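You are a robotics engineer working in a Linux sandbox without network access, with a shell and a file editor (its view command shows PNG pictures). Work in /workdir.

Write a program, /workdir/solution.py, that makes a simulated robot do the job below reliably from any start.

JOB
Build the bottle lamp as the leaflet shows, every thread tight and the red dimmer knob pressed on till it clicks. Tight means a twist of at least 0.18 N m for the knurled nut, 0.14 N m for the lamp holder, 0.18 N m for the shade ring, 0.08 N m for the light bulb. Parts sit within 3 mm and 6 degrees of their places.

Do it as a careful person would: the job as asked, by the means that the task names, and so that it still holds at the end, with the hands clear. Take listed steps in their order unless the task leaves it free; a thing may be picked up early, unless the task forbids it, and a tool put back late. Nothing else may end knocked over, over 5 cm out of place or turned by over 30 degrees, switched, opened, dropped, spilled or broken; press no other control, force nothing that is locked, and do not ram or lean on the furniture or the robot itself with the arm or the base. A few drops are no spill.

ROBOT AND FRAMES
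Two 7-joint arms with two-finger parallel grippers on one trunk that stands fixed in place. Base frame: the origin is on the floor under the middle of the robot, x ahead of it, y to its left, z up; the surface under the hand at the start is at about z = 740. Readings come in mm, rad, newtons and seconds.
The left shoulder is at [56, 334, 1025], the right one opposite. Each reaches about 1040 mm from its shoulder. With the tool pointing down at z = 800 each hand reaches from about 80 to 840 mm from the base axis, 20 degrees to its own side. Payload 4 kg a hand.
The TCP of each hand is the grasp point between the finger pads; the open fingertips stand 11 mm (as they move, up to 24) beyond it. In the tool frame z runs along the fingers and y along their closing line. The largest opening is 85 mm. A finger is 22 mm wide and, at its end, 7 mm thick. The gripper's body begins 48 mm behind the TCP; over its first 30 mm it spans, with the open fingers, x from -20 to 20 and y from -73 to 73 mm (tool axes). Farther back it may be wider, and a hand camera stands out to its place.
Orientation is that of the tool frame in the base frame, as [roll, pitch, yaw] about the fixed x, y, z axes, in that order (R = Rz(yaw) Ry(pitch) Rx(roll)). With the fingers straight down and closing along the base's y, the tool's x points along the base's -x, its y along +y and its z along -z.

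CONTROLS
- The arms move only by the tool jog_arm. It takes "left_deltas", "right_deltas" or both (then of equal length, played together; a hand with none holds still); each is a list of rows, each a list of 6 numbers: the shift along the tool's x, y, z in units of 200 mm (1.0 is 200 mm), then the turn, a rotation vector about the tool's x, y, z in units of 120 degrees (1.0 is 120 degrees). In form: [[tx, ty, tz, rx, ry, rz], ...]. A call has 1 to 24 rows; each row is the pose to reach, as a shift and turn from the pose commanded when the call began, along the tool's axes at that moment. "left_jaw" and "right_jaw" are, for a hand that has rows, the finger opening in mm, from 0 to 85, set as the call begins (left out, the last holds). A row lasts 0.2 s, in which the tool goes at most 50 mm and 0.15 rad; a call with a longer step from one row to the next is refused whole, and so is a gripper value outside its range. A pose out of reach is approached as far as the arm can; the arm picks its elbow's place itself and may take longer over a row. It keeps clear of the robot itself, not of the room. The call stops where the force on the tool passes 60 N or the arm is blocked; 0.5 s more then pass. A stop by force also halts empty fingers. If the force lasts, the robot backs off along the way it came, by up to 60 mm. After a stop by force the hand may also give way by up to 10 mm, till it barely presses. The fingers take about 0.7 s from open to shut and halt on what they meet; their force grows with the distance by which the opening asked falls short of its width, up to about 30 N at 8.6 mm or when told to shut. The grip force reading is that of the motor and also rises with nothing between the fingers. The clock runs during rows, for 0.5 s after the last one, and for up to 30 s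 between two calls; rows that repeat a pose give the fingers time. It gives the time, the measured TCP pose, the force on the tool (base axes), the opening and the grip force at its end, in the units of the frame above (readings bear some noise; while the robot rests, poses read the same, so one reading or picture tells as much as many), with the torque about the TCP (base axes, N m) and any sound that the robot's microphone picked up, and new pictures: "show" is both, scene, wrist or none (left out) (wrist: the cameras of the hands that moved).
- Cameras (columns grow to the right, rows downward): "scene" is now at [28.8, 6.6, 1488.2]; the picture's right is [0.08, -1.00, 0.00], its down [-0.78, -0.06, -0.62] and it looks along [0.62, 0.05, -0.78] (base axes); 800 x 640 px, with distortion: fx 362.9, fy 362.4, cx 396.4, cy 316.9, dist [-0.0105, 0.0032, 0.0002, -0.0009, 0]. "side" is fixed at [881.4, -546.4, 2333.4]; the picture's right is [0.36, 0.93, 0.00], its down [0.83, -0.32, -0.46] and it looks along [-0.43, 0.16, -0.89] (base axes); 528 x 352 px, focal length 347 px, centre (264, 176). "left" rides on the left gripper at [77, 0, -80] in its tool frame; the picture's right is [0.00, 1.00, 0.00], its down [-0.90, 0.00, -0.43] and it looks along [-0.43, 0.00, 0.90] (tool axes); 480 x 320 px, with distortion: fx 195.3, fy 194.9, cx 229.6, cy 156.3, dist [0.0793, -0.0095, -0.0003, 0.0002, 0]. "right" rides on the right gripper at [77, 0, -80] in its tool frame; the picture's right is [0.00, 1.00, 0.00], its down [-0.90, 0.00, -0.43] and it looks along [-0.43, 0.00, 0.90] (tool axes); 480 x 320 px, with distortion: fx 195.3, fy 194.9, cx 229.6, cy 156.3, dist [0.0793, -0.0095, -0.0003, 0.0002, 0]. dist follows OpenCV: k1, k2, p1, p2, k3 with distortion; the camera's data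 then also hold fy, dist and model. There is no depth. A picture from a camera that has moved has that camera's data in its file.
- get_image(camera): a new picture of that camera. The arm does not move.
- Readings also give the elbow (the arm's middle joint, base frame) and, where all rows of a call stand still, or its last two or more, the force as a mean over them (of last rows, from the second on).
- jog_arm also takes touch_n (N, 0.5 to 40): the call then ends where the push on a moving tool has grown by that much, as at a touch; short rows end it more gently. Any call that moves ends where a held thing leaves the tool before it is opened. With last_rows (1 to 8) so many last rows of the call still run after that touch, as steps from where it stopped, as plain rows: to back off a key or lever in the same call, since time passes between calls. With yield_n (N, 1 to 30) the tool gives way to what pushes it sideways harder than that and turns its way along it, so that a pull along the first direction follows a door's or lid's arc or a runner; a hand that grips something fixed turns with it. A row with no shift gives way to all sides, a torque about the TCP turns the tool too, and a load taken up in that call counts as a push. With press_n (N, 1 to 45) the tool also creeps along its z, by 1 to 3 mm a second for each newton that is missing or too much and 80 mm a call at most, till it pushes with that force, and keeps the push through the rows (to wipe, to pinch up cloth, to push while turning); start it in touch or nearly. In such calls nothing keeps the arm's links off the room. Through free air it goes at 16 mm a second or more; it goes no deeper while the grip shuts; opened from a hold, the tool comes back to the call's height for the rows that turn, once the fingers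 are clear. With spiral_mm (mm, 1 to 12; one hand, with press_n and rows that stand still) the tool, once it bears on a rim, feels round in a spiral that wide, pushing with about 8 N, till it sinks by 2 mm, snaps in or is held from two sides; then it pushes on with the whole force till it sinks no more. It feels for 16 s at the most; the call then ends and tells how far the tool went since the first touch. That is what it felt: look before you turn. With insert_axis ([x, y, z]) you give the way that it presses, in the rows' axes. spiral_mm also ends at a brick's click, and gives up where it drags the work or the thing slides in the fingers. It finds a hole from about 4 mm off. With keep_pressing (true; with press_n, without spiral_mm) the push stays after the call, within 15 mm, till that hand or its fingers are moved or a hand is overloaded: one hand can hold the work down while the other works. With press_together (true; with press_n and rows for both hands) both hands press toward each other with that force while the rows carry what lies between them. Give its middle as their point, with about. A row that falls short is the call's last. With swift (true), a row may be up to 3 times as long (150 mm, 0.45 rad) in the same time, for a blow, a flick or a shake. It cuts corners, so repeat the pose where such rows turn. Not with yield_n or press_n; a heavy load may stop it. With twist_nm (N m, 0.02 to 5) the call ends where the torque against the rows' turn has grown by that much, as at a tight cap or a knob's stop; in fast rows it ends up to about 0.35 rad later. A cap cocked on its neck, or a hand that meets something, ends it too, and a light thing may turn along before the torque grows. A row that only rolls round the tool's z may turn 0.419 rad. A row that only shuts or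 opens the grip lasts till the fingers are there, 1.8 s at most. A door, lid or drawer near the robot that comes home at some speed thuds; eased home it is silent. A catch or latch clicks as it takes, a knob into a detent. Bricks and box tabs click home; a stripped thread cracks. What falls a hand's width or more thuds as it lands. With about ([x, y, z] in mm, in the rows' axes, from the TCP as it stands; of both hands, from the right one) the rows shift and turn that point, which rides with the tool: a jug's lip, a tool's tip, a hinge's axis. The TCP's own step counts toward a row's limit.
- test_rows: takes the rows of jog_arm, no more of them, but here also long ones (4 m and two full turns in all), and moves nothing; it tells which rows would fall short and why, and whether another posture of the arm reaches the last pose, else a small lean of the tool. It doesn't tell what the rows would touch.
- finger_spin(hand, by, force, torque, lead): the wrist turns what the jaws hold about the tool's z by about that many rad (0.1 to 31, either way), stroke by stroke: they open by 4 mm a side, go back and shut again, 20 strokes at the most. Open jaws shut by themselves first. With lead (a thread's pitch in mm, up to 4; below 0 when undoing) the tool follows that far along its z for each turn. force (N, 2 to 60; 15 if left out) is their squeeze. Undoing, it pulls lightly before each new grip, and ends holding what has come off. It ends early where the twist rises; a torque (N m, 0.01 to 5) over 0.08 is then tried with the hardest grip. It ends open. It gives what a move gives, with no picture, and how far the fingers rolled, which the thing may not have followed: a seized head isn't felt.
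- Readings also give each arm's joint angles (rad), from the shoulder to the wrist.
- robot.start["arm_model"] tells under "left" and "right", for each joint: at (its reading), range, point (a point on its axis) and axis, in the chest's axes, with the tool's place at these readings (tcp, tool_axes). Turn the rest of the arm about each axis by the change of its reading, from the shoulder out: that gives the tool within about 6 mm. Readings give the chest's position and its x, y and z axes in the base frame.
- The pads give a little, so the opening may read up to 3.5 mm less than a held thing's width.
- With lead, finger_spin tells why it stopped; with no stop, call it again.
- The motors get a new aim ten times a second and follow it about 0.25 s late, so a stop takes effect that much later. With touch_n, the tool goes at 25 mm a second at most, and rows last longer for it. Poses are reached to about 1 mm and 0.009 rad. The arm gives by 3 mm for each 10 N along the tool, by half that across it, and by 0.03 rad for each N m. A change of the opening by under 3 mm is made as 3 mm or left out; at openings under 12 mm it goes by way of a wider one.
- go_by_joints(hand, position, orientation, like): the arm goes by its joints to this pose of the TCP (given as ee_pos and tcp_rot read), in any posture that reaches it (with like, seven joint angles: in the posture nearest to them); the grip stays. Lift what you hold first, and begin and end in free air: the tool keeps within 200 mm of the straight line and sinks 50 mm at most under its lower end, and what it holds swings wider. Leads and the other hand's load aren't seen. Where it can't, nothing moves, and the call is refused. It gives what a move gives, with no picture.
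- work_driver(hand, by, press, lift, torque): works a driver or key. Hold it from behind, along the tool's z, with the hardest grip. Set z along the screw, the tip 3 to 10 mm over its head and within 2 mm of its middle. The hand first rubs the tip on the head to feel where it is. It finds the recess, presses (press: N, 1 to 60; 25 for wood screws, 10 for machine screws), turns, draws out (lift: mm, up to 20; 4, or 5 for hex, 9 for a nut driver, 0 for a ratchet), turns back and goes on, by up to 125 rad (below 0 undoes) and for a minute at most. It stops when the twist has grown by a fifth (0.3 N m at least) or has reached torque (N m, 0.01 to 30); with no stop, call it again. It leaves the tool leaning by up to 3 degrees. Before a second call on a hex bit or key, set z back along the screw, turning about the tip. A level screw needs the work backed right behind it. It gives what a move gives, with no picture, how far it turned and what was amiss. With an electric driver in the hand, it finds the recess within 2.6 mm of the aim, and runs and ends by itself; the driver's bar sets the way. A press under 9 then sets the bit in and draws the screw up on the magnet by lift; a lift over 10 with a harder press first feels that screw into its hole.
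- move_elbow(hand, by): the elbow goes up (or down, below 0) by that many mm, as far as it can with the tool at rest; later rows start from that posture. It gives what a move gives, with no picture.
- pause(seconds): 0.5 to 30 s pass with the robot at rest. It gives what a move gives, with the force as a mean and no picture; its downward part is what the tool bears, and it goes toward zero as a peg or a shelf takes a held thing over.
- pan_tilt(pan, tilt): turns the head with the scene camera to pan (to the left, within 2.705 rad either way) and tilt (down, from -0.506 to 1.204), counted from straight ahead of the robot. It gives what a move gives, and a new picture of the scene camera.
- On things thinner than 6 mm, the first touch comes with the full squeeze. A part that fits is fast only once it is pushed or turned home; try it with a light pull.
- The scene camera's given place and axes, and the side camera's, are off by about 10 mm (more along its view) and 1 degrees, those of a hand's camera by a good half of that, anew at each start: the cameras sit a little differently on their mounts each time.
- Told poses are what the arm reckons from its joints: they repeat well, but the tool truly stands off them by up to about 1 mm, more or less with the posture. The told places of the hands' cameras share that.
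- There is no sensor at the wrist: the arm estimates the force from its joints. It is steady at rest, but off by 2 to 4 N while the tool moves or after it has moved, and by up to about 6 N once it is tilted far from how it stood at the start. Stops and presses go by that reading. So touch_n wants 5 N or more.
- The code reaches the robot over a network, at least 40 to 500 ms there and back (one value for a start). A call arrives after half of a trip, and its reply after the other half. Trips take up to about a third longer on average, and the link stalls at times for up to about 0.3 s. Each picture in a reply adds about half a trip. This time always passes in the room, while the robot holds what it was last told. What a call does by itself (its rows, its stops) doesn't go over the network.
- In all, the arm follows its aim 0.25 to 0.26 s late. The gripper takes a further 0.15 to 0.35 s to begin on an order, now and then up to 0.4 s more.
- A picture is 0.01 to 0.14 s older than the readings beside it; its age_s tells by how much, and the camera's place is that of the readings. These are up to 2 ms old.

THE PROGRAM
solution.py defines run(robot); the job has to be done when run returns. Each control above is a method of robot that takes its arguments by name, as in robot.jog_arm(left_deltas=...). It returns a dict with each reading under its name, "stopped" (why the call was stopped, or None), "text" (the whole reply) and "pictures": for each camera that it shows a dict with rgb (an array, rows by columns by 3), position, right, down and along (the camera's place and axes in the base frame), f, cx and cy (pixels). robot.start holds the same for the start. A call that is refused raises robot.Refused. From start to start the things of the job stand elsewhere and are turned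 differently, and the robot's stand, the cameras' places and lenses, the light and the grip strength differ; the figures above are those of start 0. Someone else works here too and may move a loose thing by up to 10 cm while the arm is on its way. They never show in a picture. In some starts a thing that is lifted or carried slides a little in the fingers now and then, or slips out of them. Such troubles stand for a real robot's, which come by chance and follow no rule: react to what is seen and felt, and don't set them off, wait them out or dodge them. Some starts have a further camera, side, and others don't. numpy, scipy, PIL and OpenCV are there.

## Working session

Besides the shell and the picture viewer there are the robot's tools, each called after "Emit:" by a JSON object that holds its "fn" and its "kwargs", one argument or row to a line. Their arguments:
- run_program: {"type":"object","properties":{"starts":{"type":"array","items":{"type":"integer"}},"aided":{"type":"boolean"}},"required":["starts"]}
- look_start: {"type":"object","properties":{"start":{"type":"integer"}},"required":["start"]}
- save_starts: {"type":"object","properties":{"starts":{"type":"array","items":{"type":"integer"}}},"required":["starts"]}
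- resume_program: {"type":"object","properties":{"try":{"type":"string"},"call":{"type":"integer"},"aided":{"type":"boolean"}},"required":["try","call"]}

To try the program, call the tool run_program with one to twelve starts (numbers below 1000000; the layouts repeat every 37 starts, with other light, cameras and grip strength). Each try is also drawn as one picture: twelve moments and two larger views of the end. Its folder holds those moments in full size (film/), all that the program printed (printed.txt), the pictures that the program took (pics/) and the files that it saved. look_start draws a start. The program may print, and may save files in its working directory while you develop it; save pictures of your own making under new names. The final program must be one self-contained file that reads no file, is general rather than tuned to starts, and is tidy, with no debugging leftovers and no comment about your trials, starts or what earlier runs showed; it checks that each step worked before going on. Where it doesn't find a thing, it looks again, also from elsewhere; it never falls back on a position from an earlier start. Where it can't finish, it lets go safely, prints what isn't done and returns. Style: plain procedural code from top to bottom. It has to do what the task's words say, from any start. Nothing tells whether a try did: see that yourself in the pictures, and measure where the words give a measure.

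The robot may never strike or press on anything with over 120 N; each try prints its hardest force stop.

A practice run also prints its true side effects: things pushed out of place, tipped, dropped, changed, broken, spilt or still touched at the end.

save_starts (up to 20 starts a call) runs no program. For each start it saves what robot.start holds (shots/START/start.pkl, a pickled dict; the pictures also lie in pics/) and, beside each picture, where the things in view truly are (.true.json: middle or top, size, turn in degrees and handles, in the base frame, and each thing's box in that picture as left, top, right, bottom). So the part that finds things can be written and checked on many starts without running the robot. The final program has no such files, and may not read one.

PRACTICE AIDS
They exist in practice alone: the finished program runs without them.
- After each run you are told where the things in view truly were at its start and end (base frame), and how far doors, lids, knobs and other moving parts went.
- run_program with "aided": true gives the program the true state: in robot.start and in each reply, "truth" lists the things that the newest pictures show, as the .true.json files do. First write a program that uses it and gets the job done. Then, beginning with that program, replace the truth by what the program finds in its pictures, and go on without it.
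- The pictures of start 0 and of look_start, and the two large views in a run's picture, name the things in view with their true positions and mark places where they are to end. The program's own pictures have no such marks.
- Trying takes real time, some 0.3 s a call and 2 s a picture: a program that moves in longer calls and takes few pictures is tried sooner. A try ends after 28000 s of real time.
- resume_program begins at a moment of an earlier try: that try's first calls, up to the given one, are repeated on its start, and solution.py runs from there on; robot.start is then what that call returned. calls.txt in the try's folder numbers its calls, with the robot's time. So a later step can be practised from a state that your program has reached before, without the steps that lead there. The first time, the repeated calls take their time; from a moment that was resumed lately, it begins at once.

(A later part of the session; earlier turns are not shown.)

```bash
cd /workdir; cat src/e_calib.py src/f_find.py
```

```text
# ---------------------------------------------------------------- calibration

def straight_edge(view, start, end, count, outward):
    """Points along a straight edge and the directions across it, as the camera sees it."""
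    points = np.linspace(start, end, count)
    across = unit(np.cross(points[-1] - points[0], eye_of(view)[0] - points))
    return points, across * np.where(across @ outward < 0, -1, 1)[:, None]


def pad_edges(view):
    """The edges of the finger pads that stand against the background."""
    position, rot = view["tool"]
    half, tip = view["width"] / 2 + 0.1, fingertip(view["width"]) + 0.5
    lines = [((-8, half, tip), (8, half, tip), 7, (0, -1, 1)), ((-11, half, tip - 33), (-11, half, tip - 4), 12, (-1, -1, 0)),
             ((8.5, half + 2, tip), (8.5, half + 5, tip), 3, (0, 0, 1))]
    edges = [straight_edge(view, position + rot @ (np.array(start) * side), position + rot @ (np.array(end) * side),
                           count, rot @ (np.array(outward) * side))
             for start, end, count, outward in lines for side in ((1, 1, 1), (1, -1, 1))]
    return tuple(np.vstack(rows) for rows in zip(*edges))


def rough_mount(views):
    """The camera's shift at which the dark finger pads fit the pictures best."""
    best, hand = (-np.inf, None), views[0]["hand"]
    STATE["mounts"][hand] = np.zeros(6)
    edges = [pad_edges(view) for view in views]
    normals = [in_picture(view, *edge)[1] for view, edge in zip(views, edges)]
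    logs = [np.log(cv2.GaussianBlur(view["rgb"].mean(2), (0, 0), 0.8) + 15) for view in views]
    for depth in np.arange(-28, 29, 2.0):
        shifts = np.c_[disc(17, 0.7), np.full(len(disc(17, 0.7)), depth)]
        votes = 0
        for view, (points, _), normal, log in zip(views, edges, normals, logs):
            pixels = project(view, points - (shifts @ view["told"][1].T)[:, None])
            votes = votes + np.tanh(2 * (sample(log, pixels + 1.5 * normal) - sample(log, pixels - 1.5 * normal))).mean(1)
        best = max(best, (votes.max(), shifts[votes.argmax()]), key=lambda entry: entry[0])
    return np.r_[best[1], 0, 0, 0]


def set_frame(thing, x, y, yaw):
    STATE[thing] = {"centre": np.array([x, y]), "axes": np.array([level(yaw)[:2], level(yaw + 90)[:2]]).T}


def on_board(x, y, z=BOARD_Z):
    """A point given from the middle of the board."""
    return np.r_[STATE["board"]["centre"] + STATE["board"]["axes"] @ [x, y], z]


def board_edges(view):
    edges, eye = [], eye_of(view)[0]
    corners = [on_board(x * BOARD_HALF[0], y * BOARD_HALF[1]) for x, y in ((1, -1), (1, 1), (-1, 1), (-1, -1))]
    for start, end in zip(corners, corners[1:] + corners[:1]):
        outward = unit(np.cross(end - start, UP))
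        lower = UP * (TABLE_Z - BOARD_Z) * ((eye - start) @ outward > 0)
        points, across = straight_edge(view, start + lower, end + lower, int(np.linalg.norm(end - start) / 10), outward)
        seen = in_sight(view, points) & (np.linalg.norm(points - eye, axis=1) < 750)
        edges.append((points[seen], across[seen]))
    return tuple(np.vstack(rows) for rows in zip(*edges))


def rough_board(views):
    """Middle of the wood-coloured rectangle on the table."""
    xs, ys = np.arange(130.0, 950, 4), np.arange(-720.0, 720, 4)
    grid = np.stack([*np.meshgrid(xs, ys, indexing="ij"), np.full((len(xs), len(ys)), BOARD_Z)], -1)
    total, count = 0, 0
    for view in views:
        colours = sample(view["rgb"], project(view, grid))
        seen = in_sight(view, grid)
        total, count = total + seen * np.log((colours[..., 0] + 10) / (colours[..., 2] + 10)), count + seen
    warmth = total / np.maximum(count, 1)
    wood = (np.clip((warmth - np.percentile(warmth[count > 0], 85) + 0.2) / 0.1, -1, 1) * (count > 0)).astype(np.float32)
    best = (-np.inf,)
    for yaw in np.arange(-8.0, 8.1, 1.0):
        local = grid[:105, :231, :2] - grid[52, 115, :2]
        inside = (np.abs(local @ level(yaw)[:2]) < BOARD_HALF[0]) & (np.abs(local @ level(yaw + 90)[:2]) < BOARD_HALF[1])
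        votes = cv2.filter2D(wood, -1, inside.astype(np.float32), borderType=cv2.BORDER_CONSTANT)
        row, column = np.unravel_index(votes.argmax(), votes.shape)
        best = max(best, (votes.max(), xs[row], ys[column], yaw))
    return np.array(best[1:])


def calibrate(views):
    """Finds how the hand cameras sit on their mounts, and where the board lies."""
    for hand in HANDS:
        STATE["mounts"][hand] = rough_mount([view for view in views if view["hand"] == hand and view["width"] > 25])
    values = np.r_[STATE["mounts"]["left"], STATE["mounts"]["right"], rough_board(views)]

    def adopt(values):
        STATE["mounts"].update(left=values[:6], right=values[6:12])
        set_frame("board", *values[12:])

    for reach in (5.0, 3.0, 1.5, 1.25):
        adopt(values)
        traced = []
        for view in views:
            pads, rim = pad_edges(view), board_edges(view)
            traced.append((view, pads[0], trace(view, *pads, min(reach, 2.0)),
                           np.c_[seen_from("board", rim[0]).T, rim[0][:, 2]], trace(view, *rim, reach)))

        def errors(values):
            adopt(values)
            rows = [values[:12] / np.tile([12, 12, 24, 1.2, 1.2, 1.2], 2)]
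            for view, pads, pads_found, rim, rim_found in traced:
                rim = np.c_[STATE["board"]["centre"] + rim[:, :2] @ STATE["board"]["axes"].T, rim[:, 2]]
                rows += [misfit(view, pads, pads_found) * (view["width"] > 25), 0.6 * misfit(view, rim, rim_found)]
            return np.concatenate(rows)

        values = least_squares(errors, values, loss="cauchy", f_scale=0.2 * reach, max_nfev=15).x
    adopt(values)
    for view in views:
        view.pop("open", None)
    spots = np.array([on_board(x, y) for x in range(-150, 151, 15) for y in range(-410, 411, 15)])
    for hand in HANDS:
        STATE["wood"][hand] = np.median(np.vstack([sample(view["rgb"], project(view, spots))[in_sight(view, spots)]
                                                   for view in views if view["hand"] == hand]), 0)


# ---------------------------------------------------------------- finding things in pictures

def top_view(views, material, middle, half, height):
    """A grid on the table and how much of a material the views show at that height above it."""
    ticks = [np.arange(-span, span + 1, 3.0) for span in half]
    flat = middle[:2] + np.stack(np.meshgrid(*ticks, indexing="ij"), -1)
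    grid = np.concatenate([flat, rest_height(flat)[..., None] + height], -1)
    total, weight = 0.0, 0.02
    for view in views:
        share = in_sight(view, grid) * np.minimum(1, 350 / np.linalg.norm(grid - eye_of(view)[0], axis=-1)) ** 3
        total, weight = total + share * sample(material_map(view, material), project(view, grid)), weight + share
    return grid, (total / weight).astype(np.float32)


def find_leaflet(views):
    """Finds the line on which the leaflet stands."""
    grid, paper = top_view(views, "white", on_board(270, 150), (210, 480), 3.0)
    local = grid[:61, :161, :2] - grid[30, 80, :2]
    best = (-np.inf,)
    for yaw in np.arange(-24.0, 24.1, 1.5):
        behind, along = local @ level(yaw)[:2], local @ level(yaw + 90)[:2]
        kernel = (np.abs(behind) < 18) * (np.abs(along) < 205) * np.sign(behind)
        votes = cv2.filter2D(paper, -1, kernel.astype(np.float32), borderType=cv2.BORDER_CONSTANT)
        best = max(best, (votes.max(), yaw, votes.argmax()))
    set_frame("leaflet", *grid.reshape(-1, 3)[best[2], :2], best[1])


def on_table(points):
    """Which points lie on the open part of the table."""
    x, y = seen_from("board", points)
    behind, along = seen_from("leaflet", points)
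    return (x > -208) & (x < 330) & (np.abs(y) < np.where(x > 70, 495, 630)) & ((behind < 0) | (np.abs(along) > 300))


def rest_height(points):
    """Height of whatever a small thing would lie on at these points."""
    heights = floor_height(points)
    if "foot" in STATE["parts"]:
        heights = np.where(apart(points, STATE["parts"]["foot"]["centre"]) < 70, FOOT_TOP, heights)
    return heights


def candidates(views, name, tilt, middle, half, count):
    """The places where the views best show a patch of this part's colour and size."""
    standing = tilt in (0, 180)
    height = 28.0 if name == "foot" else min(reach_along(name, leaning(0, tilt), -UP) * (1.6 if standing else 1.0), 65.0)
    size = radius_of(name) if standing else np.sqrt(radius_of(name) * half_height(name))
    grid, shown = top_view(views, LOOKS[name][0], middle, half, height)
    ticks = np.arange(-int(size / 3 + 5), int(size / 3 + 5) + 1) * 3.0
    radii = np.hypot(ticks, ticks[:, None])
    hole = SHAPES[name][:, 0].min() if standing and name != "shade" else 0.0
    inside, around = (radii < size) & (radii > hole - 1), (radii > size + 3) & (radii < size + 13)
    votes = cv2.filter2D(shown, -1, (inside / inside.sum() - 0.7 * around / around.sum()).astype(np.float32)) * on_table(grid)
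    found = []
    while len(found) < count and votes.max() > 0.12:
        peak = grid.reshape(-1, 3)[votes.argmax()]
        found.append((float(votes.max()), peak))
        votes[apart(grid, peak) < 1.3 * size + 6] = 0
    return found


def evidence(view, name, centre, axis, moves, blockers=()):
    """How much of a part the view shows, and for each move of the part how well its colour and its edges fit."""
    inner, areas = surface(view, SHAPES[name], centre, axis, blockers)
    points, outward, behind = outline(view, SHAPES[name], centre, axis, blockers, 3.0)
    if areas.sum() < 0.15 or len(points) < 5:
        return 0.0, np.zeros(len(moves)), np.zeros(len(moves))
    middle = areas @ inner / areas.sum()
    shifts = project(view, middle + moves) - project(view, middle)
    shown = material_map(view, LOOKS[name][0])
    colour = sample(shown, project(view, inner) + shifts[:, None]) @ areas / areas.sum()
    pixels, normals = in_picture(view, points, outward)
    normals *= np.sign(((project(view, points + outward) - pixels) * normals).sum(1))[:, None]
    if behind.any():
        colour *= 1 - 0.7 * sample(shown, (pixels + 3.0 * normals)[behind] + shifts[:, None]).mean(1)
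    weight = areas.sum() * min(1.0, 250 / np.linalg.norm(eye_of(view)[0] - centre)) ** 2
    return weight, colour, edge_votes(view, pixels + shifts[:, None], normals)


def best_move(views, name, centre, axis, moves, blockers=()):
    """Tries these moves of a part; gives how well the best one fits the views, and where it leads."""
    total, weights = 0.0, 0.03
    for view in views:
        weight, colour, edges = evidence(view, name, centre, axis, moves, blockers)
        total, weights = total + weight * colour * (0.3 + edges), weights + weight
    return float(total.max() / weights), centre + moves[total.argmax()]


def level_moves(radius):
    return np.pad(disc(radius, radius / 7), ((0, 0), (0, 1)))


def rated(views, name, centre, axis, blockers=()):
    """A place with how well it suits the views (0 to 1): its edges, its score, and its merit, which also counts its size."""
    total, edges, length, weights = 0.0, 0.0, 0.0, 0.0
    for view in views:
        weight, colour, _ = evidence(view, name, centre, axis, np.zeros((1, 3)), blockers)
        if weight:
            points, outward, _ = outline(view, SHAPES[name], centre, axis, blockers)
            found = trace(view, points, outward, 1.5)
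            sharp = np.mean(found[2] * (np.abs(misfit(view, points, found)) < 0.9 * found[2]))
            total, edges, weights = total + weight * colour[0] * (0.15 + 0.85 * sharp), edges + weight * sharp, weights + weight
            length += weight * len(points) * np.linalg.norm(eye_of(view)[0] - centre) / view["focal"][0]
    score = total / (weights + 0.03)
    flipped = axis[2] < -0.7 and name not in SYMMETRIC and name not in STATE["fallen"]
    merit = score * (length / (weights + 1e-9) / 100) ** 0.25 * (0.75 if flipped else 1.0)
    return dict(lying(centre, axis), edges=edges / (weights + 0.03), score=score, merit=merit)


def best_views(views, name, centre, blockers, count=4):
    """The views that show most of a part."""
    probes = centre + 0.6 * radius_of(name) * np.vstack([UP, circle(1.0, 6) + 0.3 * UP])
    merits = [in_sight(view, probes, blockers).mean() ** 2 / np.linalg.norm(eye_of(view)[0] - centre) for view in views]
    return [views[k] for k in np.argsort(merits)[::-1][:count] if merits[k] > 0]


def settled(name, centre, axis):
    """Middle and axis of a part that rests on level ground at this spot, about as it is turned."""
    axis = -axis if name in SYMMETRIC and axis[2] < 0 else axis
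    tilt = min(LOOKS[name][1], key=lambda tilt: abs(tilt - angle_between(axis, UP)))
    axis = leaning(heading(axis), tilt)
    ground = (floor_height if name == "foot" else rest_height)(centre)
    tips = 4.2 if name == "carrier" and tilt else 0.0
    return np.r_[centre[:2], ground + tips + reach_along(name, axis, -UP)], axis


def ways_to_lean(name, centre, axis):
    """Axes for a part that may lean here: over the board's edge, or on something next to it."""
    extent = max(radius_of(name), half_height(name) * np.hypot(*axis[:2]))
    around = circle(extent, 16)
    heights = floor_height(centre + around)
    if np.ptp(heights) > 0:
        downhill = unit((heights.mean() - heights) @ around)
        return [axis, Rotation.from_rotvec(np.cross(UP, downhill) * np.ptp(heights) / extent).apply(axis)]
    kin = [other for other, place in STATE["parts"].items() if other == name or apart(place["centre"], centre) < 15]
    gap = thing_gaps(centre[None], np.array([extent]), part_posts(kin) + fixtures())[0]
    return [axis] if gap < 2 else []


def grounded(name, centre, axis):
    """The middle of a part that is let down or raised until it just touches the board or the table."""
    corners = (SHAPES[name][:, None, :1] * circle(1.0, 24) + SHAPES[name][:, None, 1:2] * UP) @ frame_along(axis).T
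    centre = centre + 12 * UP
    for _ in range(6):
        centre = centre - floor_gaps(centre + corners, 0.0).min() * UP
    return centre


def fit_leaning(views, name, centre, axis, blockers):
    """Fits a part that may have any tilt but touches the ground."""
    for _ in range(3):
        centre, axis, _ = refine(views, SHAPES[name], grounded(name, centre, axis), axis, (3, 3, 1), (8, 8), (1.75,), blockers)
    centre = refine(views, SHAPES[name], grounded(name, centre, axis), axis, (2, 2, 0), reaches=(1.25,), blockers=blockers)[0]
    return rated(views, name, centre, axis, blockers)


def on_lamp(name, centre):
    """Whether a part with this middle is up on the lamp rather than on the table or the foot."""
    foot = STATE["parts"].get("foot")
    return bool(name != "foot" and foot and apart(centre, foot["centre"]) < 20 and centre[2] > FOOT_TOP + size_of(name) + 3)


def polish(views, name, centre, axis, blockers):
    """Fits a resting part to the edges; it may lean where something can tilt it and the views call for it."""
    if on_lamp(name, centre):
        best = rated(views, name, *refine(views, SHAPES[name], centre, axis, (2, 2, 0.3), (0.5, 0.5), blockers=blockers)[:2], blockers)
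    else:
        rest, rest_axis = settled(name, centre, axis)
        fit = refine(views, SHAPES[name], rest, rest_axis, (3, 3, 0), (0, 8 * (abs(rest_axis[2]) < 0.99)), blockers=blockers)
        best = rated(views, name, *fit[:2], blockers)
        for start in ways_to_lean(name, centre, axis) if name != "foot" else []:
            spot = best_move(views[-2:], name, grounded(name, centre, start), start, level_moves(7.0), blockers)[1]
            fit = fit_leaning(views, name, spot, start, blockers)
            if 0.93 * fit["merit"] > best["merit"]:
                best = dict(fit, merit=0.93 * fit["merit"])
    return dict(best, spoke=find_spoke(views, name, best, blockers)) if name in SPOKED else best


def fit_at(views, name, spot, tilt, blockers):
    """The fits of a part that rests with this tilt near a spot."""
    views = best_views(views, name, spot, blockers)
    if not views:
        return []
    blockers = blocking(views, spot, 2 * size_of(name), blockers)
    turns = [0] if tilt in (0, 180) else range(0, 180 if name in SYMMETRIC else 360, 20)
    radius = 5 + 0.3 * max(radius_of(name), half_height(name) * (name != "foot"))
    rests = [settled(name, spot, leaning(turn, tilt)) for turn in turns]
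    tries = [(*best_move(views[:3], name, centre, axis, level_moves(radius), blockers), axis) for centre, axis in rests]
    tries = sorted(tries, key=lambda entry: -entry[0])[:2]
    return [polish(views, name, best_move(views, name, centre, axis, level_moves(radius / 3), blockers)[1], axis, blockers)
            for score, centre, axis in tries if score > max(0.08, 0.8 * tries[0][0])]


def search(views, name, middle, half, blockers, count=4):
    """The fair fits of a part within a region, one for each spot, the best one first."""
    found = []
    for tilt in LOOKS[name][1]:
        for vote, spot in candidates(views, name, tilt, middle, half, count):
            if vote > 0.6 * max([fit["score"] for fit in found], default=0):
                found += fit_at(views, name, spot, tilt, blockers)
    found = sorted((fit for fit in found if fit["score"] > 0.15), key=lambda fit: -fit["merit"])
    return [fit for k, fit in enumerate(found) if all(apart(fit["centre"], better["centre"]) > 15 for better in found[:k])]


def find_spoke(views, name, place, blockers=()):
    """The direction of one of the four spokes of the carrier or the shade."""
    frame, turns = frame_along(place["axis"]), np.arange(0.0, 90.0, 1.5)
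    radii = np.arange(26, 72, 4) if name == "carrier" else np.arange(14, 40, 3)
    points = np.array([spoke_points(name, dict(place, spoke=frame @ level(turn)), radii) for turn in turns])
    votes = sum((sample(material_map(view, "brass"), project(view, points)) * in_sight(view, points, blockers)).sum(1) for view in views)
    votes = np.maximum(votes - 0.5 * (votes.max() + np.median(votes)), 0)
    return frame @ level(np.degrees(np.angle(votes @ np.exp(4j * np.radians(turns)))) / 4)


def find_shaft(views, blockers=()):
    """Looks for the dimmer's shaft, a light dot on the dark foot, or the knob on it, and notes it; tells whether it stood out."""
    capped = "knob" in STATE["built"]
    section = SHAPES["knob"] if capped else turned(tube(0, 3, 9))
    half = section[:, 1].max()
    middle = np.r_[STATE["parts"]["foot"]["centre"][:2], FOOT_TOP + 2 * half]
    tops = middle + np.vstack([circle(SHAFT_RADIUS + off, 400) for off in (-1, 0, 1)])
    blockers = [*blockers, (*middle[:2], 8.0, FOOT_TOP, STEPS["cup"][1])]
    total, count = 0.0, 0.2
    for view in views:
        if capped:
            stands_out = sample(material_map(view, "red"), project(view, tops[:, None] + circle(7.0, 8))).mean(1) - 0.4
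        else:
            light = np.log(cv2.GaussianBlur(view["rgb"][..., 2], (0, 0), 0.7) + 12)
            stands_out = sample(light, project(view, tops)) - sample(light, project(view, tops[:, None] + circle(7.0, 8))).max(1)
        seen = in_sight(view, tops, blockers)
        total, count = total + seen * stands_out, count + seen
    votes = total / count
    if votes.max() < 0.12:
        return False
    top = tops[votes > votes.max() - 0.02].mean(0) if capped else tops[votes.argmax()]
    top = refine(views, section, top - half * UP, UP, (1.5, 1.5, 0), reaches=(2.0 if capped else 1.25, 1.0), blockers=blockers)[0]
    STATE["shaft"] = (top - middle) * [1, 1, 0]
    if capped:
        STATE["parts"]["knob"] = upright(top)
    return True
```

```bash
cd /workdir; cat src/g_world.py
```

```text
# ---------------------------------------------------------------- what lies where

def part_posts(skip=()):
    return [post for name, place in STATE["parts"].items() if name not in skip for post in posts_of(name, place)]


def fixtures():
    """Posts for the bulb's stand and the pegs of the board."""
    stand = [(*on_board(-30 + x, -150 + y)[:2], 11.0, TABLE_Z, 765.0) for x in (-11, 11) for y in (-11, 11)]
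    return stand + [(*on_board(-90, y)[:2], 4.5, TABLE_Z, 760.0) for y in (160, 230, 300)]


def obstacles(skip=()):
    """Posts for all that stands on the table; until it has been surveyed, one big post."""
    return part_posts(skip) + fixtures() if STATE["surveyed"] else [(600.0, 0.0, 600.0, TABLE_Z, 990.0)]


def lamp_parts():
    return ["foot"] + STATE["built"]


def loose_kin(name):
    """The parts, not yet on the lamp, that have the same colour as this one."""
    return [other for other in LOOKS if LOOKS[other][0] == LOOKS[name][0] and other not in STATE["built"]]


def overlap(fits):
    return any(apart(a["centre"], b["centre"]) < 0.8 * (radius_of(m) + radius_of(n))
               for (m, a), (n, b) in itertools.combinations(fits.items(), 2))


def note_place(name, place):
    """Notes where a part is; what is built on the foot goes along with it."""
    if name == "foot" and name in STATE["parts"]:
        for built in STATE["built"]:
            moved = STATE["parts"][built]["centre"] + (place["centre"] - STATE["parts"]["foot"]["centre"]) * [1, 1, 0]
            STATE["parts"][built] = dict(STATE["parts"][built], centre=moved)
    STATE["parts"][name] = place


def seat_of(name):
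    """The place of a part on the finished lamp, its spokes turned as the leaflet shows them from above."""
    centre = np.r_[STATE["parts"]["foot"]["centre"][:2], STEPS[name][0] + half_height(name)]
    guide = STATE["parts"]["carrier"]["spoke"] if name == "shade" else STATE["shaft"]
    return upright(centre + STATE["shaft"] * (name == "knob"), heading(guide) + 45)


def run_of(name):
    """How far above its seat a part rests before it is screwed or pressed home."""
    return THREADS[name][0] if name in THREADS else 2.0 * (name == "knob")


# ---------------------------------------------------------------- looking

def look(hand):
    STATE["pictures"][hand] = call("get_image", camera=hand)["pictures"][hand]
    STATE["aim"][hand] = None
    return make_view(STATE["pictures"][hand], hand, pose(hand), opening(hand))


def look_at(target, radius, distances, slant, skip=()):
    """Takes a picture of the surroundings of a point, about slant off the vertical, from where little hides it."""
    azimuths, tilts, distances = combinations(np.arange(-180, 180, 20), (-10, 10, 30, 45, 60, 80), distances)
    rots = tool_rot(azimuths, tilts)
    eyes = target - distances[:, None] * (rots @ CAMERA_AXES[:, 2])
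    positions, posts = eyes - rots @ CAMERA_PLACE, obstacles()
    seen = 1 - hidden(eyes[:, None], target + circle(radius, 8), part_posts(skip)).mean(1)
    merits = 50 * seen - 0.4 * np.abs(np.abs(tilts - 25.5) - slant) - 0.06 * distances + jitter(len(rots))
    choices = []
    for hand in HANDS:
        gaps = clearance(hand, positions, rots, 85, posts)
        way = np.linalg.norm(positions - pose(hand)[0], axis=1) + 300 * STATE["parked"][hand]
        total = merits + np.where(gaps > 10, np.minimum(gaps, 28), -np.inf) + reach_merit(hand, [positions], rots) - 0.012 * way
        choices.append((total.max(), hand, total.argmax()))
    merit, hand, best = max(choices)
    if not np.isfinite(merit):
        raise StepFailed("no hand gets a look at it")
    travel(hand, positions[best], rots[best], 85)
    return look(hand)


def survey(_):
    """Looks over the table with both hands, calibrates their cameras and notes where the parts lie."""
    views = []
    for hand, side in zip(HANDS, (1, -1)):
        for eye, azimuth, tilt, jaw in (((520, 290, 1165), 0, 25, 85), ((440, 150, 1130), -60, 8, 40),
                                        ((560, 260, 1150), -75, 50, 85), ((450, 240, 1150), 40, 25, 55)):
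            rot = tool_rot(side * azimuth, tilt)
            travel(hand, np.array(eye) * [1, side, 1] - rot @ CAMERA_PLACE, rot, jaw)
            views.append(look(hand))
    calibrate(views)
    find_leaflet(views)
    find_parts(views)
    if "foot" not in STATE["parts"]:
        hunt("foot")
    STATE["surveyed"] = True


def find_parts(views):
    """Notes the places of all parts, sharing out the spots among those of one colour."""
    for kin in dict.fromkeys(tuple(loose_kin(name)) for name in LOOKS):
        blockers = part_posts()
        fits = [search(views, name, on_board(50, 0), (270, 600), blockers, 2 + len(kin)) + [None] for name in kin]
        shares = [{name: fit for name, fit in zip(kin, share) if fit} for share in itertools.product(*fits)]
        STATE["parts"].update(max((share for share in shares if not overlap(share)),
                                  key=lambda share: sum(fit["merit"] for fit in share.values())))


def review(view, near, skip):
    """Notes which loose parts round a point have been moved."""
    for name, place in list(STATE["parts"].items()):
        if name not in lamp_parts() + skip and apart(place["centre"], near) < 220:
            blockers = part_posts([name])
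            weight, colour, _ = evidence(view, name, place["centre"], place["axis"], level_moves(4.0), blockers)
            if weight > 0.3 and colour.max() < 0.2:
                for fit in search([view], name, place["centre"], (120, 120), blockers, 2)[:1]:
                    if fit["score"] > 0.35:
                        STATE["parts"][name] = fit


def inspect(name):
    """Looks closely at where a part is thought to be and notes which one lies there and how.

    Gives the view if it is this part.
    """
    place, kin = STATE["parts"][name], loose_kin(name)
    skip = lamp_parts() if name == "foot" else [other for other in kin if other in STATE["parts"]
                                                and apart(STATE["parts"][other]["centre"], place["centre"]) < 15]
    spot = place["centre"] - UP * (90 if name == "foot" else 0)
    view = look_at(spot, radius_of(name), 1.5 * size_of(name) + np.array([160, 220, 300]), 35, skip)
    review(view, spot, skip)
    blockers = part_posts(skip)
    fits = [(other, fit) for other in kin for tilt in LOOKS[other][1] for fit in fit_at([view], other, spot, tilt, blockers)]
    fits.append((name, polish([view], name, place["centre"], place["axis"], blockers)))
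    found, fit = max(fits, key=lambda entry: entry[1]["merit"] * (1.08 if entry[0] == name else 1.0))
    if fit["score"] > 0.2 and found == name:
        note_place(name, fit)
        return view
    STATE["lost at"][name] = spot
    if name != "foot":
        del STATE["parts"][name]
    if fit["score"] > 0.3:
        STATE["lost at"][name] = STATE["parts"].get(found, place)["centre"]
        STATE["parts"][found] = fit
    return None


def hunt(name):
    """Looks over the table, from where a part was last seen outward, and gives a close view of it."""
    last = STATE["lost at"].get(name, on_board(0, 0))
    spots = sorted((on_board(x, y) for x in (-110, 130) for y in (-450, -270, -90, 90, 270, 450)), key=lambda spot: apart(spot, last))
    for spot in [np.r_[last[:2], BOARD_Z]] + spots:
        try:
            view = look_at(spot, 70.0, (300, 370, 450), 15)
        except StepFailed:
            continue
        blockers = part_posts(lamp_parts() if name == "foot" else [name])
        for fit in search([view], name, spot, (190, 190), blockers, 6)[:2]:
            note_place(name, fit)
            close = inspect(name)
            if close:
                return close
    raise StepFailed("it is nowhere to be seen")


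def locate(name):
    """Makes sure where a loose part lies and gives a close view of it."""
    return (inspect(name) if name in STATE["parts"] else None) or hunt(name)


def track(name, views):
    """Fits a loose part anew with the last of these views added; tells whether it is still there."""
    place = STATE["parts"][name]
    blockers = blocking(views, place["centre"], 2 * size_of(name), part_posts([name]))
    centre = best_move(views[-1:], name, place["centre"], place["axis"], level_moves(7.0), blockers)[1]
    fits = [polish(views, name, start, place["axis"], blockers) for start in (place["centre"], centre)]
    fit = max(fits, key=lambda fit: fit["score"])
    last = rated(views[-1:], name, fit["centre"], fit["axis"], blockers)
    there = last["score"] > 0.2 or last["edges"] > 0.55
    if there:
        note_place(name, fit)
    return there


def see_lamp(view, blockers=(), skip=()):
    """Fits the foot with all that is built on it to a view and notes where it stands."""
    foot = STATE["parts"]["foot"]
    centre = np.r_[foot["centre"][:2], eye_of(view)[0][2] - 170]
    section = np.vstack([SHAPES[name] + (STATE["parts"][name]["centre"][2] - centre[2]) * np.eye(8)[1]
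                         for name in lamp_parts() if name != "knob" and name not in skip])
    starts = (centre, slide(view, section, centre, UP, 12.0, blockers))
    fits = [refine([view], section, start, UP, (3, 3, 0), blockers=blockers) for start in starts]
    centre, _, support = max(fits, key=lambda fit: fit[2])
    if support < 0.3:
        STATE["lamp unsure"] = True
        raise StepFailed("the lamp is not where it was")
    note_place("foot", dict(foot, centre=np.r_[centre[:2], foot["centre"][2]]))


def see_hold(view):
    """Fits the held part to a view, in case it sits otherwise in the fingers than it was picked up."""
    hand, (position, rot) = view["hand"], view["tool"]
    hold = STATE["held"][hand]
    name, side = hold["name"], rot[:, 1]
    guess = carried(hold, rot, position)
    pivot = guess["centre"] + (np.mean(GRIPS[name][:2]) - half_height(name)) * guess["axis"]

    def fit_from(centre, axis, known, lean):
        frame = np.array([side, unit(np.cross(known, side)), unit(known - side * (side @ known))]).T
        return refine([view], SHAPES[name], centre, axis, (0.2, 2.0, 0.1), (lean, 0.2), (2.0, 1.25, 1.25), frame=frame)

    sight = unit(pivot - eye_of(view)[0])
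    moves = np.arange(-10, 10.1, 0.5)[:, None] * unit(np.cross(sight, side))
    turns = Rotation.from_rotvec(np.radians([0, -7, 7, -15, 15, -25, 25])[:, None] * side).as_matrix()
    tries = [(*best_move([view], name, pivot + turn @ (guess["centre"] - pivot), turn @ guess["axis"], moves), turn @ guess["axis"])
             for turn in turns]
    fits = [fit_from(centre, axis, sight, 5.0) for _, centre, axis in sorted(tries, key=lambda entry: -entry[0])[:3]]
    centre, axis, support = fit_from(guess["centre"], guess["axis"], rot @ hold["up"], 0.2 if hold["up"] @ hold["axis"] > 0.9999 else 1.0)
    if max(fit[2] for fit in fits) > support + 0.13:
        centre, axis, support = max(fits, key=lambda fit: fit[2])
    if support < 0.25:
        raise StepFailed("it cannot be made out in the fingers")
    place = {"centre": centre, "axis": axis, "spoke": frame_along(axis, guess["axis"]) @ guess["spoke"]}
    note_hold(hand, name, place)
    return place


def note_hold(hand, name, place):
    """Notes a part in the tool frame, with the way that was up when it was gripped: along that its place is sure."""
    position, rot = pose(hand)
    hold = carried(place, rot.T, -rot.T @ position)
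    up = STATE["held"][hand]["up"] if hand in STATE["held"] else rot.T @ UP
    STATE["held"][hand] = dict(hold, name=name, up=up, spheres=spheres_of(name, hold))


def held_place(hand):
    position, rot = pose(hand)
    return carried(STATE["held"][hand], rot, position)


def see_on_lamp(name):
    """Looks for a part on the lamp and notes it there; gives how far it is above its seat, or None if it is not seated."""
    seat, others = seat_of(name), [other for other in lamp_parts() if other != name]
    loose = name in ("knob", "shade")
    view = look_at(seat["centre"], radius_of(name) + 4, 1.5 * size_of(name) + np.array([160, 220, 300]), 0 if name == "shade" else 60, [name])
    hiding = posts_of(name, seat)
    see_lamp(view, hiding[-1:] if name == "shade" else hiding, [name])
    seat = seat_of(name)
    blockers = [post for other in others for post in posts_of(other, STATE["parts"][other], 0.5)]
    blockers = [] if name == "shade" else blocking([view], seat["centre"], 3 * size_of(name), blockers + part_posts(others + [name]))
    rises = np.arange(-2.0, STEPS[name][1] - STEPS[name][0] + 6, 0.5)
    fits = []
    for moves, price in ((rises[rises < run_of(name) + 3, None] * UP, 1.0), (rises[:, None] * UP, 0.7)):
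        centre = best_move([view], name, seat["centre"], UP, level_moves(9.0) if loose else moves, blockers)[1]
        centre = refine([view], SHAPES[name], centre, UP, (3, 3, 0) if loose else (0.3, 0.3, 2), blockers=blockers)[0]
        fits.append((price, rated([view], name, centre, UP, blockers)))
    fit = max(fits, key=lambda entry: entry[0] * entry[1]["score"])[1]
    if name in STATE["built"]:
        STATE["built"].remove(name)
    if fit["score"] < 0.2 and fit["edges"] < 0.55:
        STATE["parts"].pop(name, None)
        STATE["lost at"][name] = seat["centre"]
        return None
    spoke = find_spoke([view], name, fit, blockers) if name in SPOKED else fit["spoke"]
    STATE["parts"][name] = dict(fit, spoke=spoke)
    rise = fit["centre"][2] - seat["centre"][2]
    if apart(fit["centre"], seat["centre"]) > (2.0 if name == "shade" else 4.5) or rise > run_of(name) + 3.5:
        return None
    STATE["built"].append(name)
    STATE["parts"][name] = upright(seat["centre"] + np.clip(rise, 0, run_of(name)) * UP, heading(spoke))
    return rise
```

```bash
cd /workdir; cat src/h_plan.py
```

```text
# ---------------------------------------------------------------- planning

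def room(gaps, enough):
    """Merit of gaps: 0 where they are wide enough, and falling steeply once they are closed."""
    return np.minimum(gaps, enough) - enough + 8 * np.minimum(gaps, 0)


def holds(name):
    """Ways to hold a part: the tool's angle to its axis, its middle in the tool frame, and how sure the grip is (0 to 5)."""
    low, high, _ = GRIPS[name]
    width = grip_width(name)
    angles, across, depth = combinations(np.arange(-70, 181, 10), (-6, -3, 0, 3, 6), (2, 3.5, 5, 6.5, 8, 10, 13, 16))
    rots = tool_rot(0, angles)
    spots = np.stack([across, 0 * across, fingertip(width) - depth], 1)
    contact = spots[:, None] + rots[:, None, 2] * np.linspace(-0.5, 0.5, 9)[:, None] * (high - low)
    sure = np.clip(3 - corner_gap(np.abs(contact[..., 0]) - 8, contact[..., 2] - fingertip(width) + 3), 0, 5).mean(1)
    centres = spots - rots[:, 2] * ((low + high) / 2 - half_height(name))
    hand = placed(hand_spheres(width + 4), -(rots @ centres[..., None])[..., 0], rots)
    gaps = post_gaps(*hand, posts_of(name, upright(0 * UP), 0.3))
    keep = (sure > 1.2) & (gaps[:, :24].min(1) > 1.0) & (gaps[:, 24:].min(1) > 3)
    return angles[keep], centres[keep], sure[keep] - 0.03 * np.abs(across[keep])


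def grasps(name):
    """Poses of the tool that hold a loose part with the fingers clear of the floor, with their angles and merits."""
    place = STATE["parts"][name]
    angles, centres, sure = holds(name)
    spheres, rows = hand_spheres(grip_width(name))[:24], []
    for sign in (1, -1) if name in SYMMETRIC else (1,):
        frame = np.array([place["spoke"], np.cross(sign * place["axis"], place["spoke"]), sign * place["axis"]]).T
        for turn in np.arange(45, 360, 90) if name == "carrier" else heading(frame[2]) + np.arange(0, 360, 10):
            rots = frame @ tool_rot(turn, angles)
            positions = place["centre"] - (rots @ centres[..., None])[..., 0]
            usable = (rots[:, 2, 2] < -0.35) & (np.abs(rots[:, 2, 1]) < 0.4) & (floor_gaps(*placed(spheres, positions, rots)).min(1) > 1.2)
            merits = 4 * (sure - 5) - 0.1 * np.abs(angles - GRIPS[name][2]) - 25 * np.abs(rots[:, 2, 1])
            for angle in np.unique(angles[usable]):
                alike = np.flatnonzero(usable & (angles == angle))
                rows += [(positions[k], rots[k], angle, sign, merits[k]) for k in alike[np.argsort(-merits[alike])[:4]]]
    return [np.array(column) for column in zip(*rows)]


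def plan_grasp(name, onward):
    """The best way to pick a part up, or None; onward(hand, name, hold) gives the merit of what is to follow."""
    place, width, posts = STATE["parts"][name], grip_width(name), obstacles([name])
    found = grasps(name)
    if not found:
        return None
    positions, rots, angles, signs, merits = found
    top = place["centre"][2] + reach_along(name, place["axis"], UP)
    lifts = unit(UP - rots[:, :, 1] * rots[:, 2, 1:2]) * np.maximum(top + 36 - positions[:, 2:], 30)
    shut = hand_gaps(positions, rots, width, posts)[1]
    by_jaw = []
    for spare, price in ((16, 0), (8, 3)):
        _, fingers, rest = np.array([hand_gaps(positions + s * lifts, rots, width + spare, posts) for s in (0, 0.5, 1)]).transpose(1, 0, 2)
        by_jaw.append(np.where(np.minimum(fingers[2], rest[2]) > 3, -price, -np.inf)
                      + 2 * room(np.minimum(fingers.min(0), shut), 4) + room(rest.min(0), 14))
    merits = merits + np.max(by_jaw, axis=0) + jitter(len(merits))
    merits = np.array([merits + reach_merit(hand, [positions, positions + lifts, positions + lifts + 25 * UP], rots) - 10
                       + room(forearm_gaps(hand, positions, rots, posts), 14) for hand in HANDS])
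    best, best_merit, tried = None, -120.0, []
    for side, k in zip(*np.unravel_index(np.argsort(-merits, axis=None), merits.shape)):
        if merits[side, k] <= best_merit:
            break
        hold = carried(dict(place, axis=signs[k] * place["axis"]), rots[k].T, -rots[k].T @ positions[k])
        kind = (side, angles[k], round(heading(frame_along(hold["axis"]).T @ hold["spoke"]) % 90 / 10) * (name in SPOKED))
        alike = [centre for other, centre in tried if other == kind]
        if len(alike) < 3 and all(np.linalg.norm(centre - hold["centre"]) > 0.5 for centre in alike):
            tried.append((kind, hold["centre"]))
            merit = merits[side, k] + onward(HANDS[side], name, hold)[0]
            if merit > best_merit:
                best_merit = merit
                best = {"hand": HANDS[side], "hold": hold, "position": positions[k], "rot": rots[k], "lift": lifts[k],
                        "jaw": width + (16 if by_jaw[0][k] >= by_jaw[1][k] else 8), "merit": merit}
    return best


def plan_placing(hand, name, hold):
    """Merit of putting a part on the lamp as it is held, and the pose of the tool just above the lamp."""
    seat, base = seat_of(name), frame_along(hold["axis"]).T
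    turns = np.arange(0, 360, 15)
    rots = turned_by(heading(seat["spoke"]) - heading(base @ hold["spoke"]) + turns) @ base
    down = seat["centre"] + run_of(name) * UP - rots @ hold["centre"]
    rise = STEPS[name][1] + HOVER - STEPS[name][0] - run_of(name)
    stations = [down + height * UP for height in np.linspace(0, rise, 3 + int(rise / 25))] + [down - 45 * rots[:, :, 2]]
    merits = reach_merit(hand, stations + [down + (rise + 20) * UP], rots) - 10 - 20 * (name in SPOKED) * (turns % 90 > 0)
    if np.isfinite(merits).any():
        positions, repeated, posts = np.vstack(stations), np.tile(rots, (len(stations), 1, 1)), obstacles([name])
        _, fingers, rest = hand_gaps(positions, repeated, grip_width(name) + 8, posts)
        rest = np.minimum(rest, forearm_gaps(hand, positions, repeated, posts))
        fingers, rest = (gaps.reshape(len(stations), -1).min(0) for gaps in (fingers, rest))
        merits = merits + 2 * room(fingers, 1) + np.where(rest > 2, room(rest, 12) + 0.03 * (rest - 40), -np.inf) + jitter(len(rots)) / 2
    best = merits.argmax()
    return merits[best], down[best] + rise * UP, rots[best]


def plan_peek(hand, position, rot):
    """The offset from above the lamp at which the camera sees the lamp past the held part."""
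    hold = STATE["held"][hand]
    name, last = hold["name"], lamp_parts()[-1]
    top = np.r_[seat_of(name)["centre"][:2], STEPS[name][1]]
    probes = top + circle(9.0, 8)
    if last not in ("foot", "knob"):
        probes = np.vstack([probes, STATE["parts"][last]["centre"] + circle(radius_of(last) + 3, 8)])
    offsets = np.vstack([circle(radius, 12) + lift * UP for radius in (30, 45, 60, 80, 105, 130) for lift in (3, 30)])
    rots, posts = np.tile(rot, (len(offsets), 1, 1)), obstacles()
    view = make_view(STATE["pictures"][hand], hand, (position, rot), opening(hand))
    seen = in_sight(view, probes - offsets[:, None], posts_of(name, carried(hold, rot, position))).mean(1)
    gaps = np.min([clearance(hand, position + share * offsets, rots, opening(hand), posts) for share in (0.35, 0.7, 1)], axis=0)
    merits = 80 * seen - 0.15 * np.linalg.norm(offsets, axis=1) + 2 * room(gaps, 10) + jitter(len(offsets))
    return offsets[(merits + np.maximum(reach_merit(hand, [position + offsets, position + 0 * offsets], rots), -500)).argmax()]


def plan_spin(position):
    """Merit, hand and orientation for gripping straight from above at a point."""
    rots = tool_rot(np.arange(-180, 180, 15))
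    stations = [np.tile(position + height * UP, (len(rots), 1)) for height in (-10, 30)]
    choices = []
    for hand in HANDS:
        merits = reach_merit(hand, stations, rots) - 0.5 * np.abs(elbow_up(hand, stations[0], rots)[2][:, 6]) - STATE["parked"][hand]
        choices.append((merits.max(), hand, rots[merits.argmax()]))
    return max(choices, key=lambda choice: choice[0])


def plan_push(point):
    """Merit, hand and pose for pressing straight down on a point with the lowest edge of the shut fingertips."""
    azimuths, tilts = combinations(np.arange(-180, 180, 15), (-30, -22, -15, 15, 22, 30, 40))
    rots, posts = tool_rot(azimuths, tilts), obstacles(["knob"])
    edges = np.stack([-10 * np.sign(tilts), 0 * tilts, np.full(len(tilts), fingertip(0))], 1)
    positions = point - (rots @ edges[..., None])[..., 0]
    choices = []
    for hand in HANDS:
        gaps = np.min([clearance(hand, positions + rise * UP, rots, width, posts) for rise, width in ((0, 0), (25, 30))], axis=0)
        merits = (reach_merit(hand, [positions, positions + 25 * UP], rots) + np.where(gaps > 5, room(gaps, 14), -np.inf)
                  - 0.2 * np.abs(tilts) - 2 * STATE["parked"][hand] + jitter(len(rots)))
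        choices.append((merits.max(), hand, positions[merits.argmax()], rots[merits.argmax()]))
    return max(choices, key=lambda choice: choice[0])


def handy(spot):
    """Whether a lamp on this spot can be screwed together from above."""
    return plan_spin(np.r_[spot[:2], STEPS["shade"][1]])[0] > 2.0


def free_spots(name):
    """The best free spots on the board for a part, and their merits."""
    extent = 83.0 if name == "carrier" else radius_of(name) if name in ("foot", "shade") else size_of(name)
    xs, ys = combinations(*[np.arange(extent + 2 - half, half - extent - 2, 12.0) for half in BOARD_HALF])
    spots, posts = np.array([on_board(x, y) for x, y in zip(xs, ys)]), np.array(obstacles([name]))
    gaps = (apart(spots[:, None], posts) - posts[:, 2]).min(1) - extent
    shoulders = np.array([apart(spots, STATE["arms"][hand]["shoulder"]) for hand in HANDS])
    merits = np.where(gaps > 6, 0.4 * room(gaps, 45), -np.inf) - 0.05 * np.maximum(shoulders.max(0) - 600, 0) + jitter(len(spots))
    if name == "foot":
        merits -= 0.5 * np.maximum(shoulders.min(0) - 575, 0)
    best = np.argsort(-merits)[:8]
    return spots[best], merits[best] - merits.max()


def plan_setting(hand, name, hold):
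    """Merit of setting a part down on a free spot as it is held, upright if that can be, and the pose of the tool there."""
    angle = np.degrees(np.arctan2(hold["axis"][0], -hold["axis"][2]))
    spots, spot_merits = free_spots(name)
    rests = [(tilt, wrap(angle + sign * tilt)) for tilt in LOOKS[name][1] for sign in (1, -1) if (name, tilt) != ("bulb", 0)]
    best, posts = (-np.inf, None, None), obstacles([name])
    for tilt, tool_tilt in set(rests):
        if abs(tool_tilt) < 75:
            which, azimuths = combinations(range(len(spots)), np.arange(-180, 180, 20))
            rots = tool_rot(azimuths, tool_tilt)
            centres = spots[which.astype(int)] + UP * (settled(name, spots[0], rots[0] @ hold["axis"])[0][2] - BOARD_Z)
            positions = centres - rots @ hold["centre"]
            floor, fingers, rest = hand_gaps(positions, rots, grip_width(name) + 12, posts)
            merits = (spot_merits[which.astype(int)] + reach_merit(hand, [positions, positions + 50 * UP], rots) - 10 - tilt / 6
                      + np.minimum(floor, 0) + room(np.min([fingers, rest, forearm_gaps(hand, positions, rots, posts)], axis=0), 14))
            best = max(best, (merits.max(), positions[merits.argmax()], rots[merits.argmax()]), key=lambda choice: choice[0])
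    return best


def plan_passing(giver, name, hold):
    """Merit of passing a part, held by its lower end, to the other hand, and the poses of both hands as they meet."""
    if hold["axis"][2] < 0.99:
        return -np.inf, None, None
    taker, posts, side = other_hand(giver), obstacles([name]), 1.0 if giver == "left" else -1.0
    x, y, z, swing, roll, quarter = combinations((380, 460), (-130, 0, 130), (1000, 1130), (-25, 0, 25), range(-180, 180, 45), (-90, 90))
    centres, azimuths = np.stack([x, y, z], 1), swing - 90 * side
    giving = tool_rot(azimuths, 90) @ turned_by(roll)
    taking = giving @ np.diag([1.0, -1.0, -1.0]) @ turned_by(quarter)
    low, high, _ = GRIPS[name]
    reach = fingertip(grip_width(name)) + max(low, min((low + high) / 2 - 10, high - 20)) - half_height(name)
    poses = [(giver, centres - giving @ hold["centre"], giving), (taker, centres - reach * taking[:, :, 2], taking)]
    merits = jitter(len(centres))
    for hand, positions, rots in poses:
        stations = [positions - back * rots[:, :, 2] for back in (0, 110)]
        gaps = np.min([hand_gaps(station, rots, 85, posts) for station in stations], axis=(0, 1))
        gaps = np.min([gaps, forearm_gaps(hand, positions, rots, posts), post_gaps(centres, np.full(len(centres), 85.0), posts)], axis=0)
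        merits = merits + reach_merit(hand, stations, rots) - 10 + room(gaps, 25)
    best = merits.argmax()
    return merits[best], *[(positions[best], rots[best]) for _, positions, rots in poses]
```

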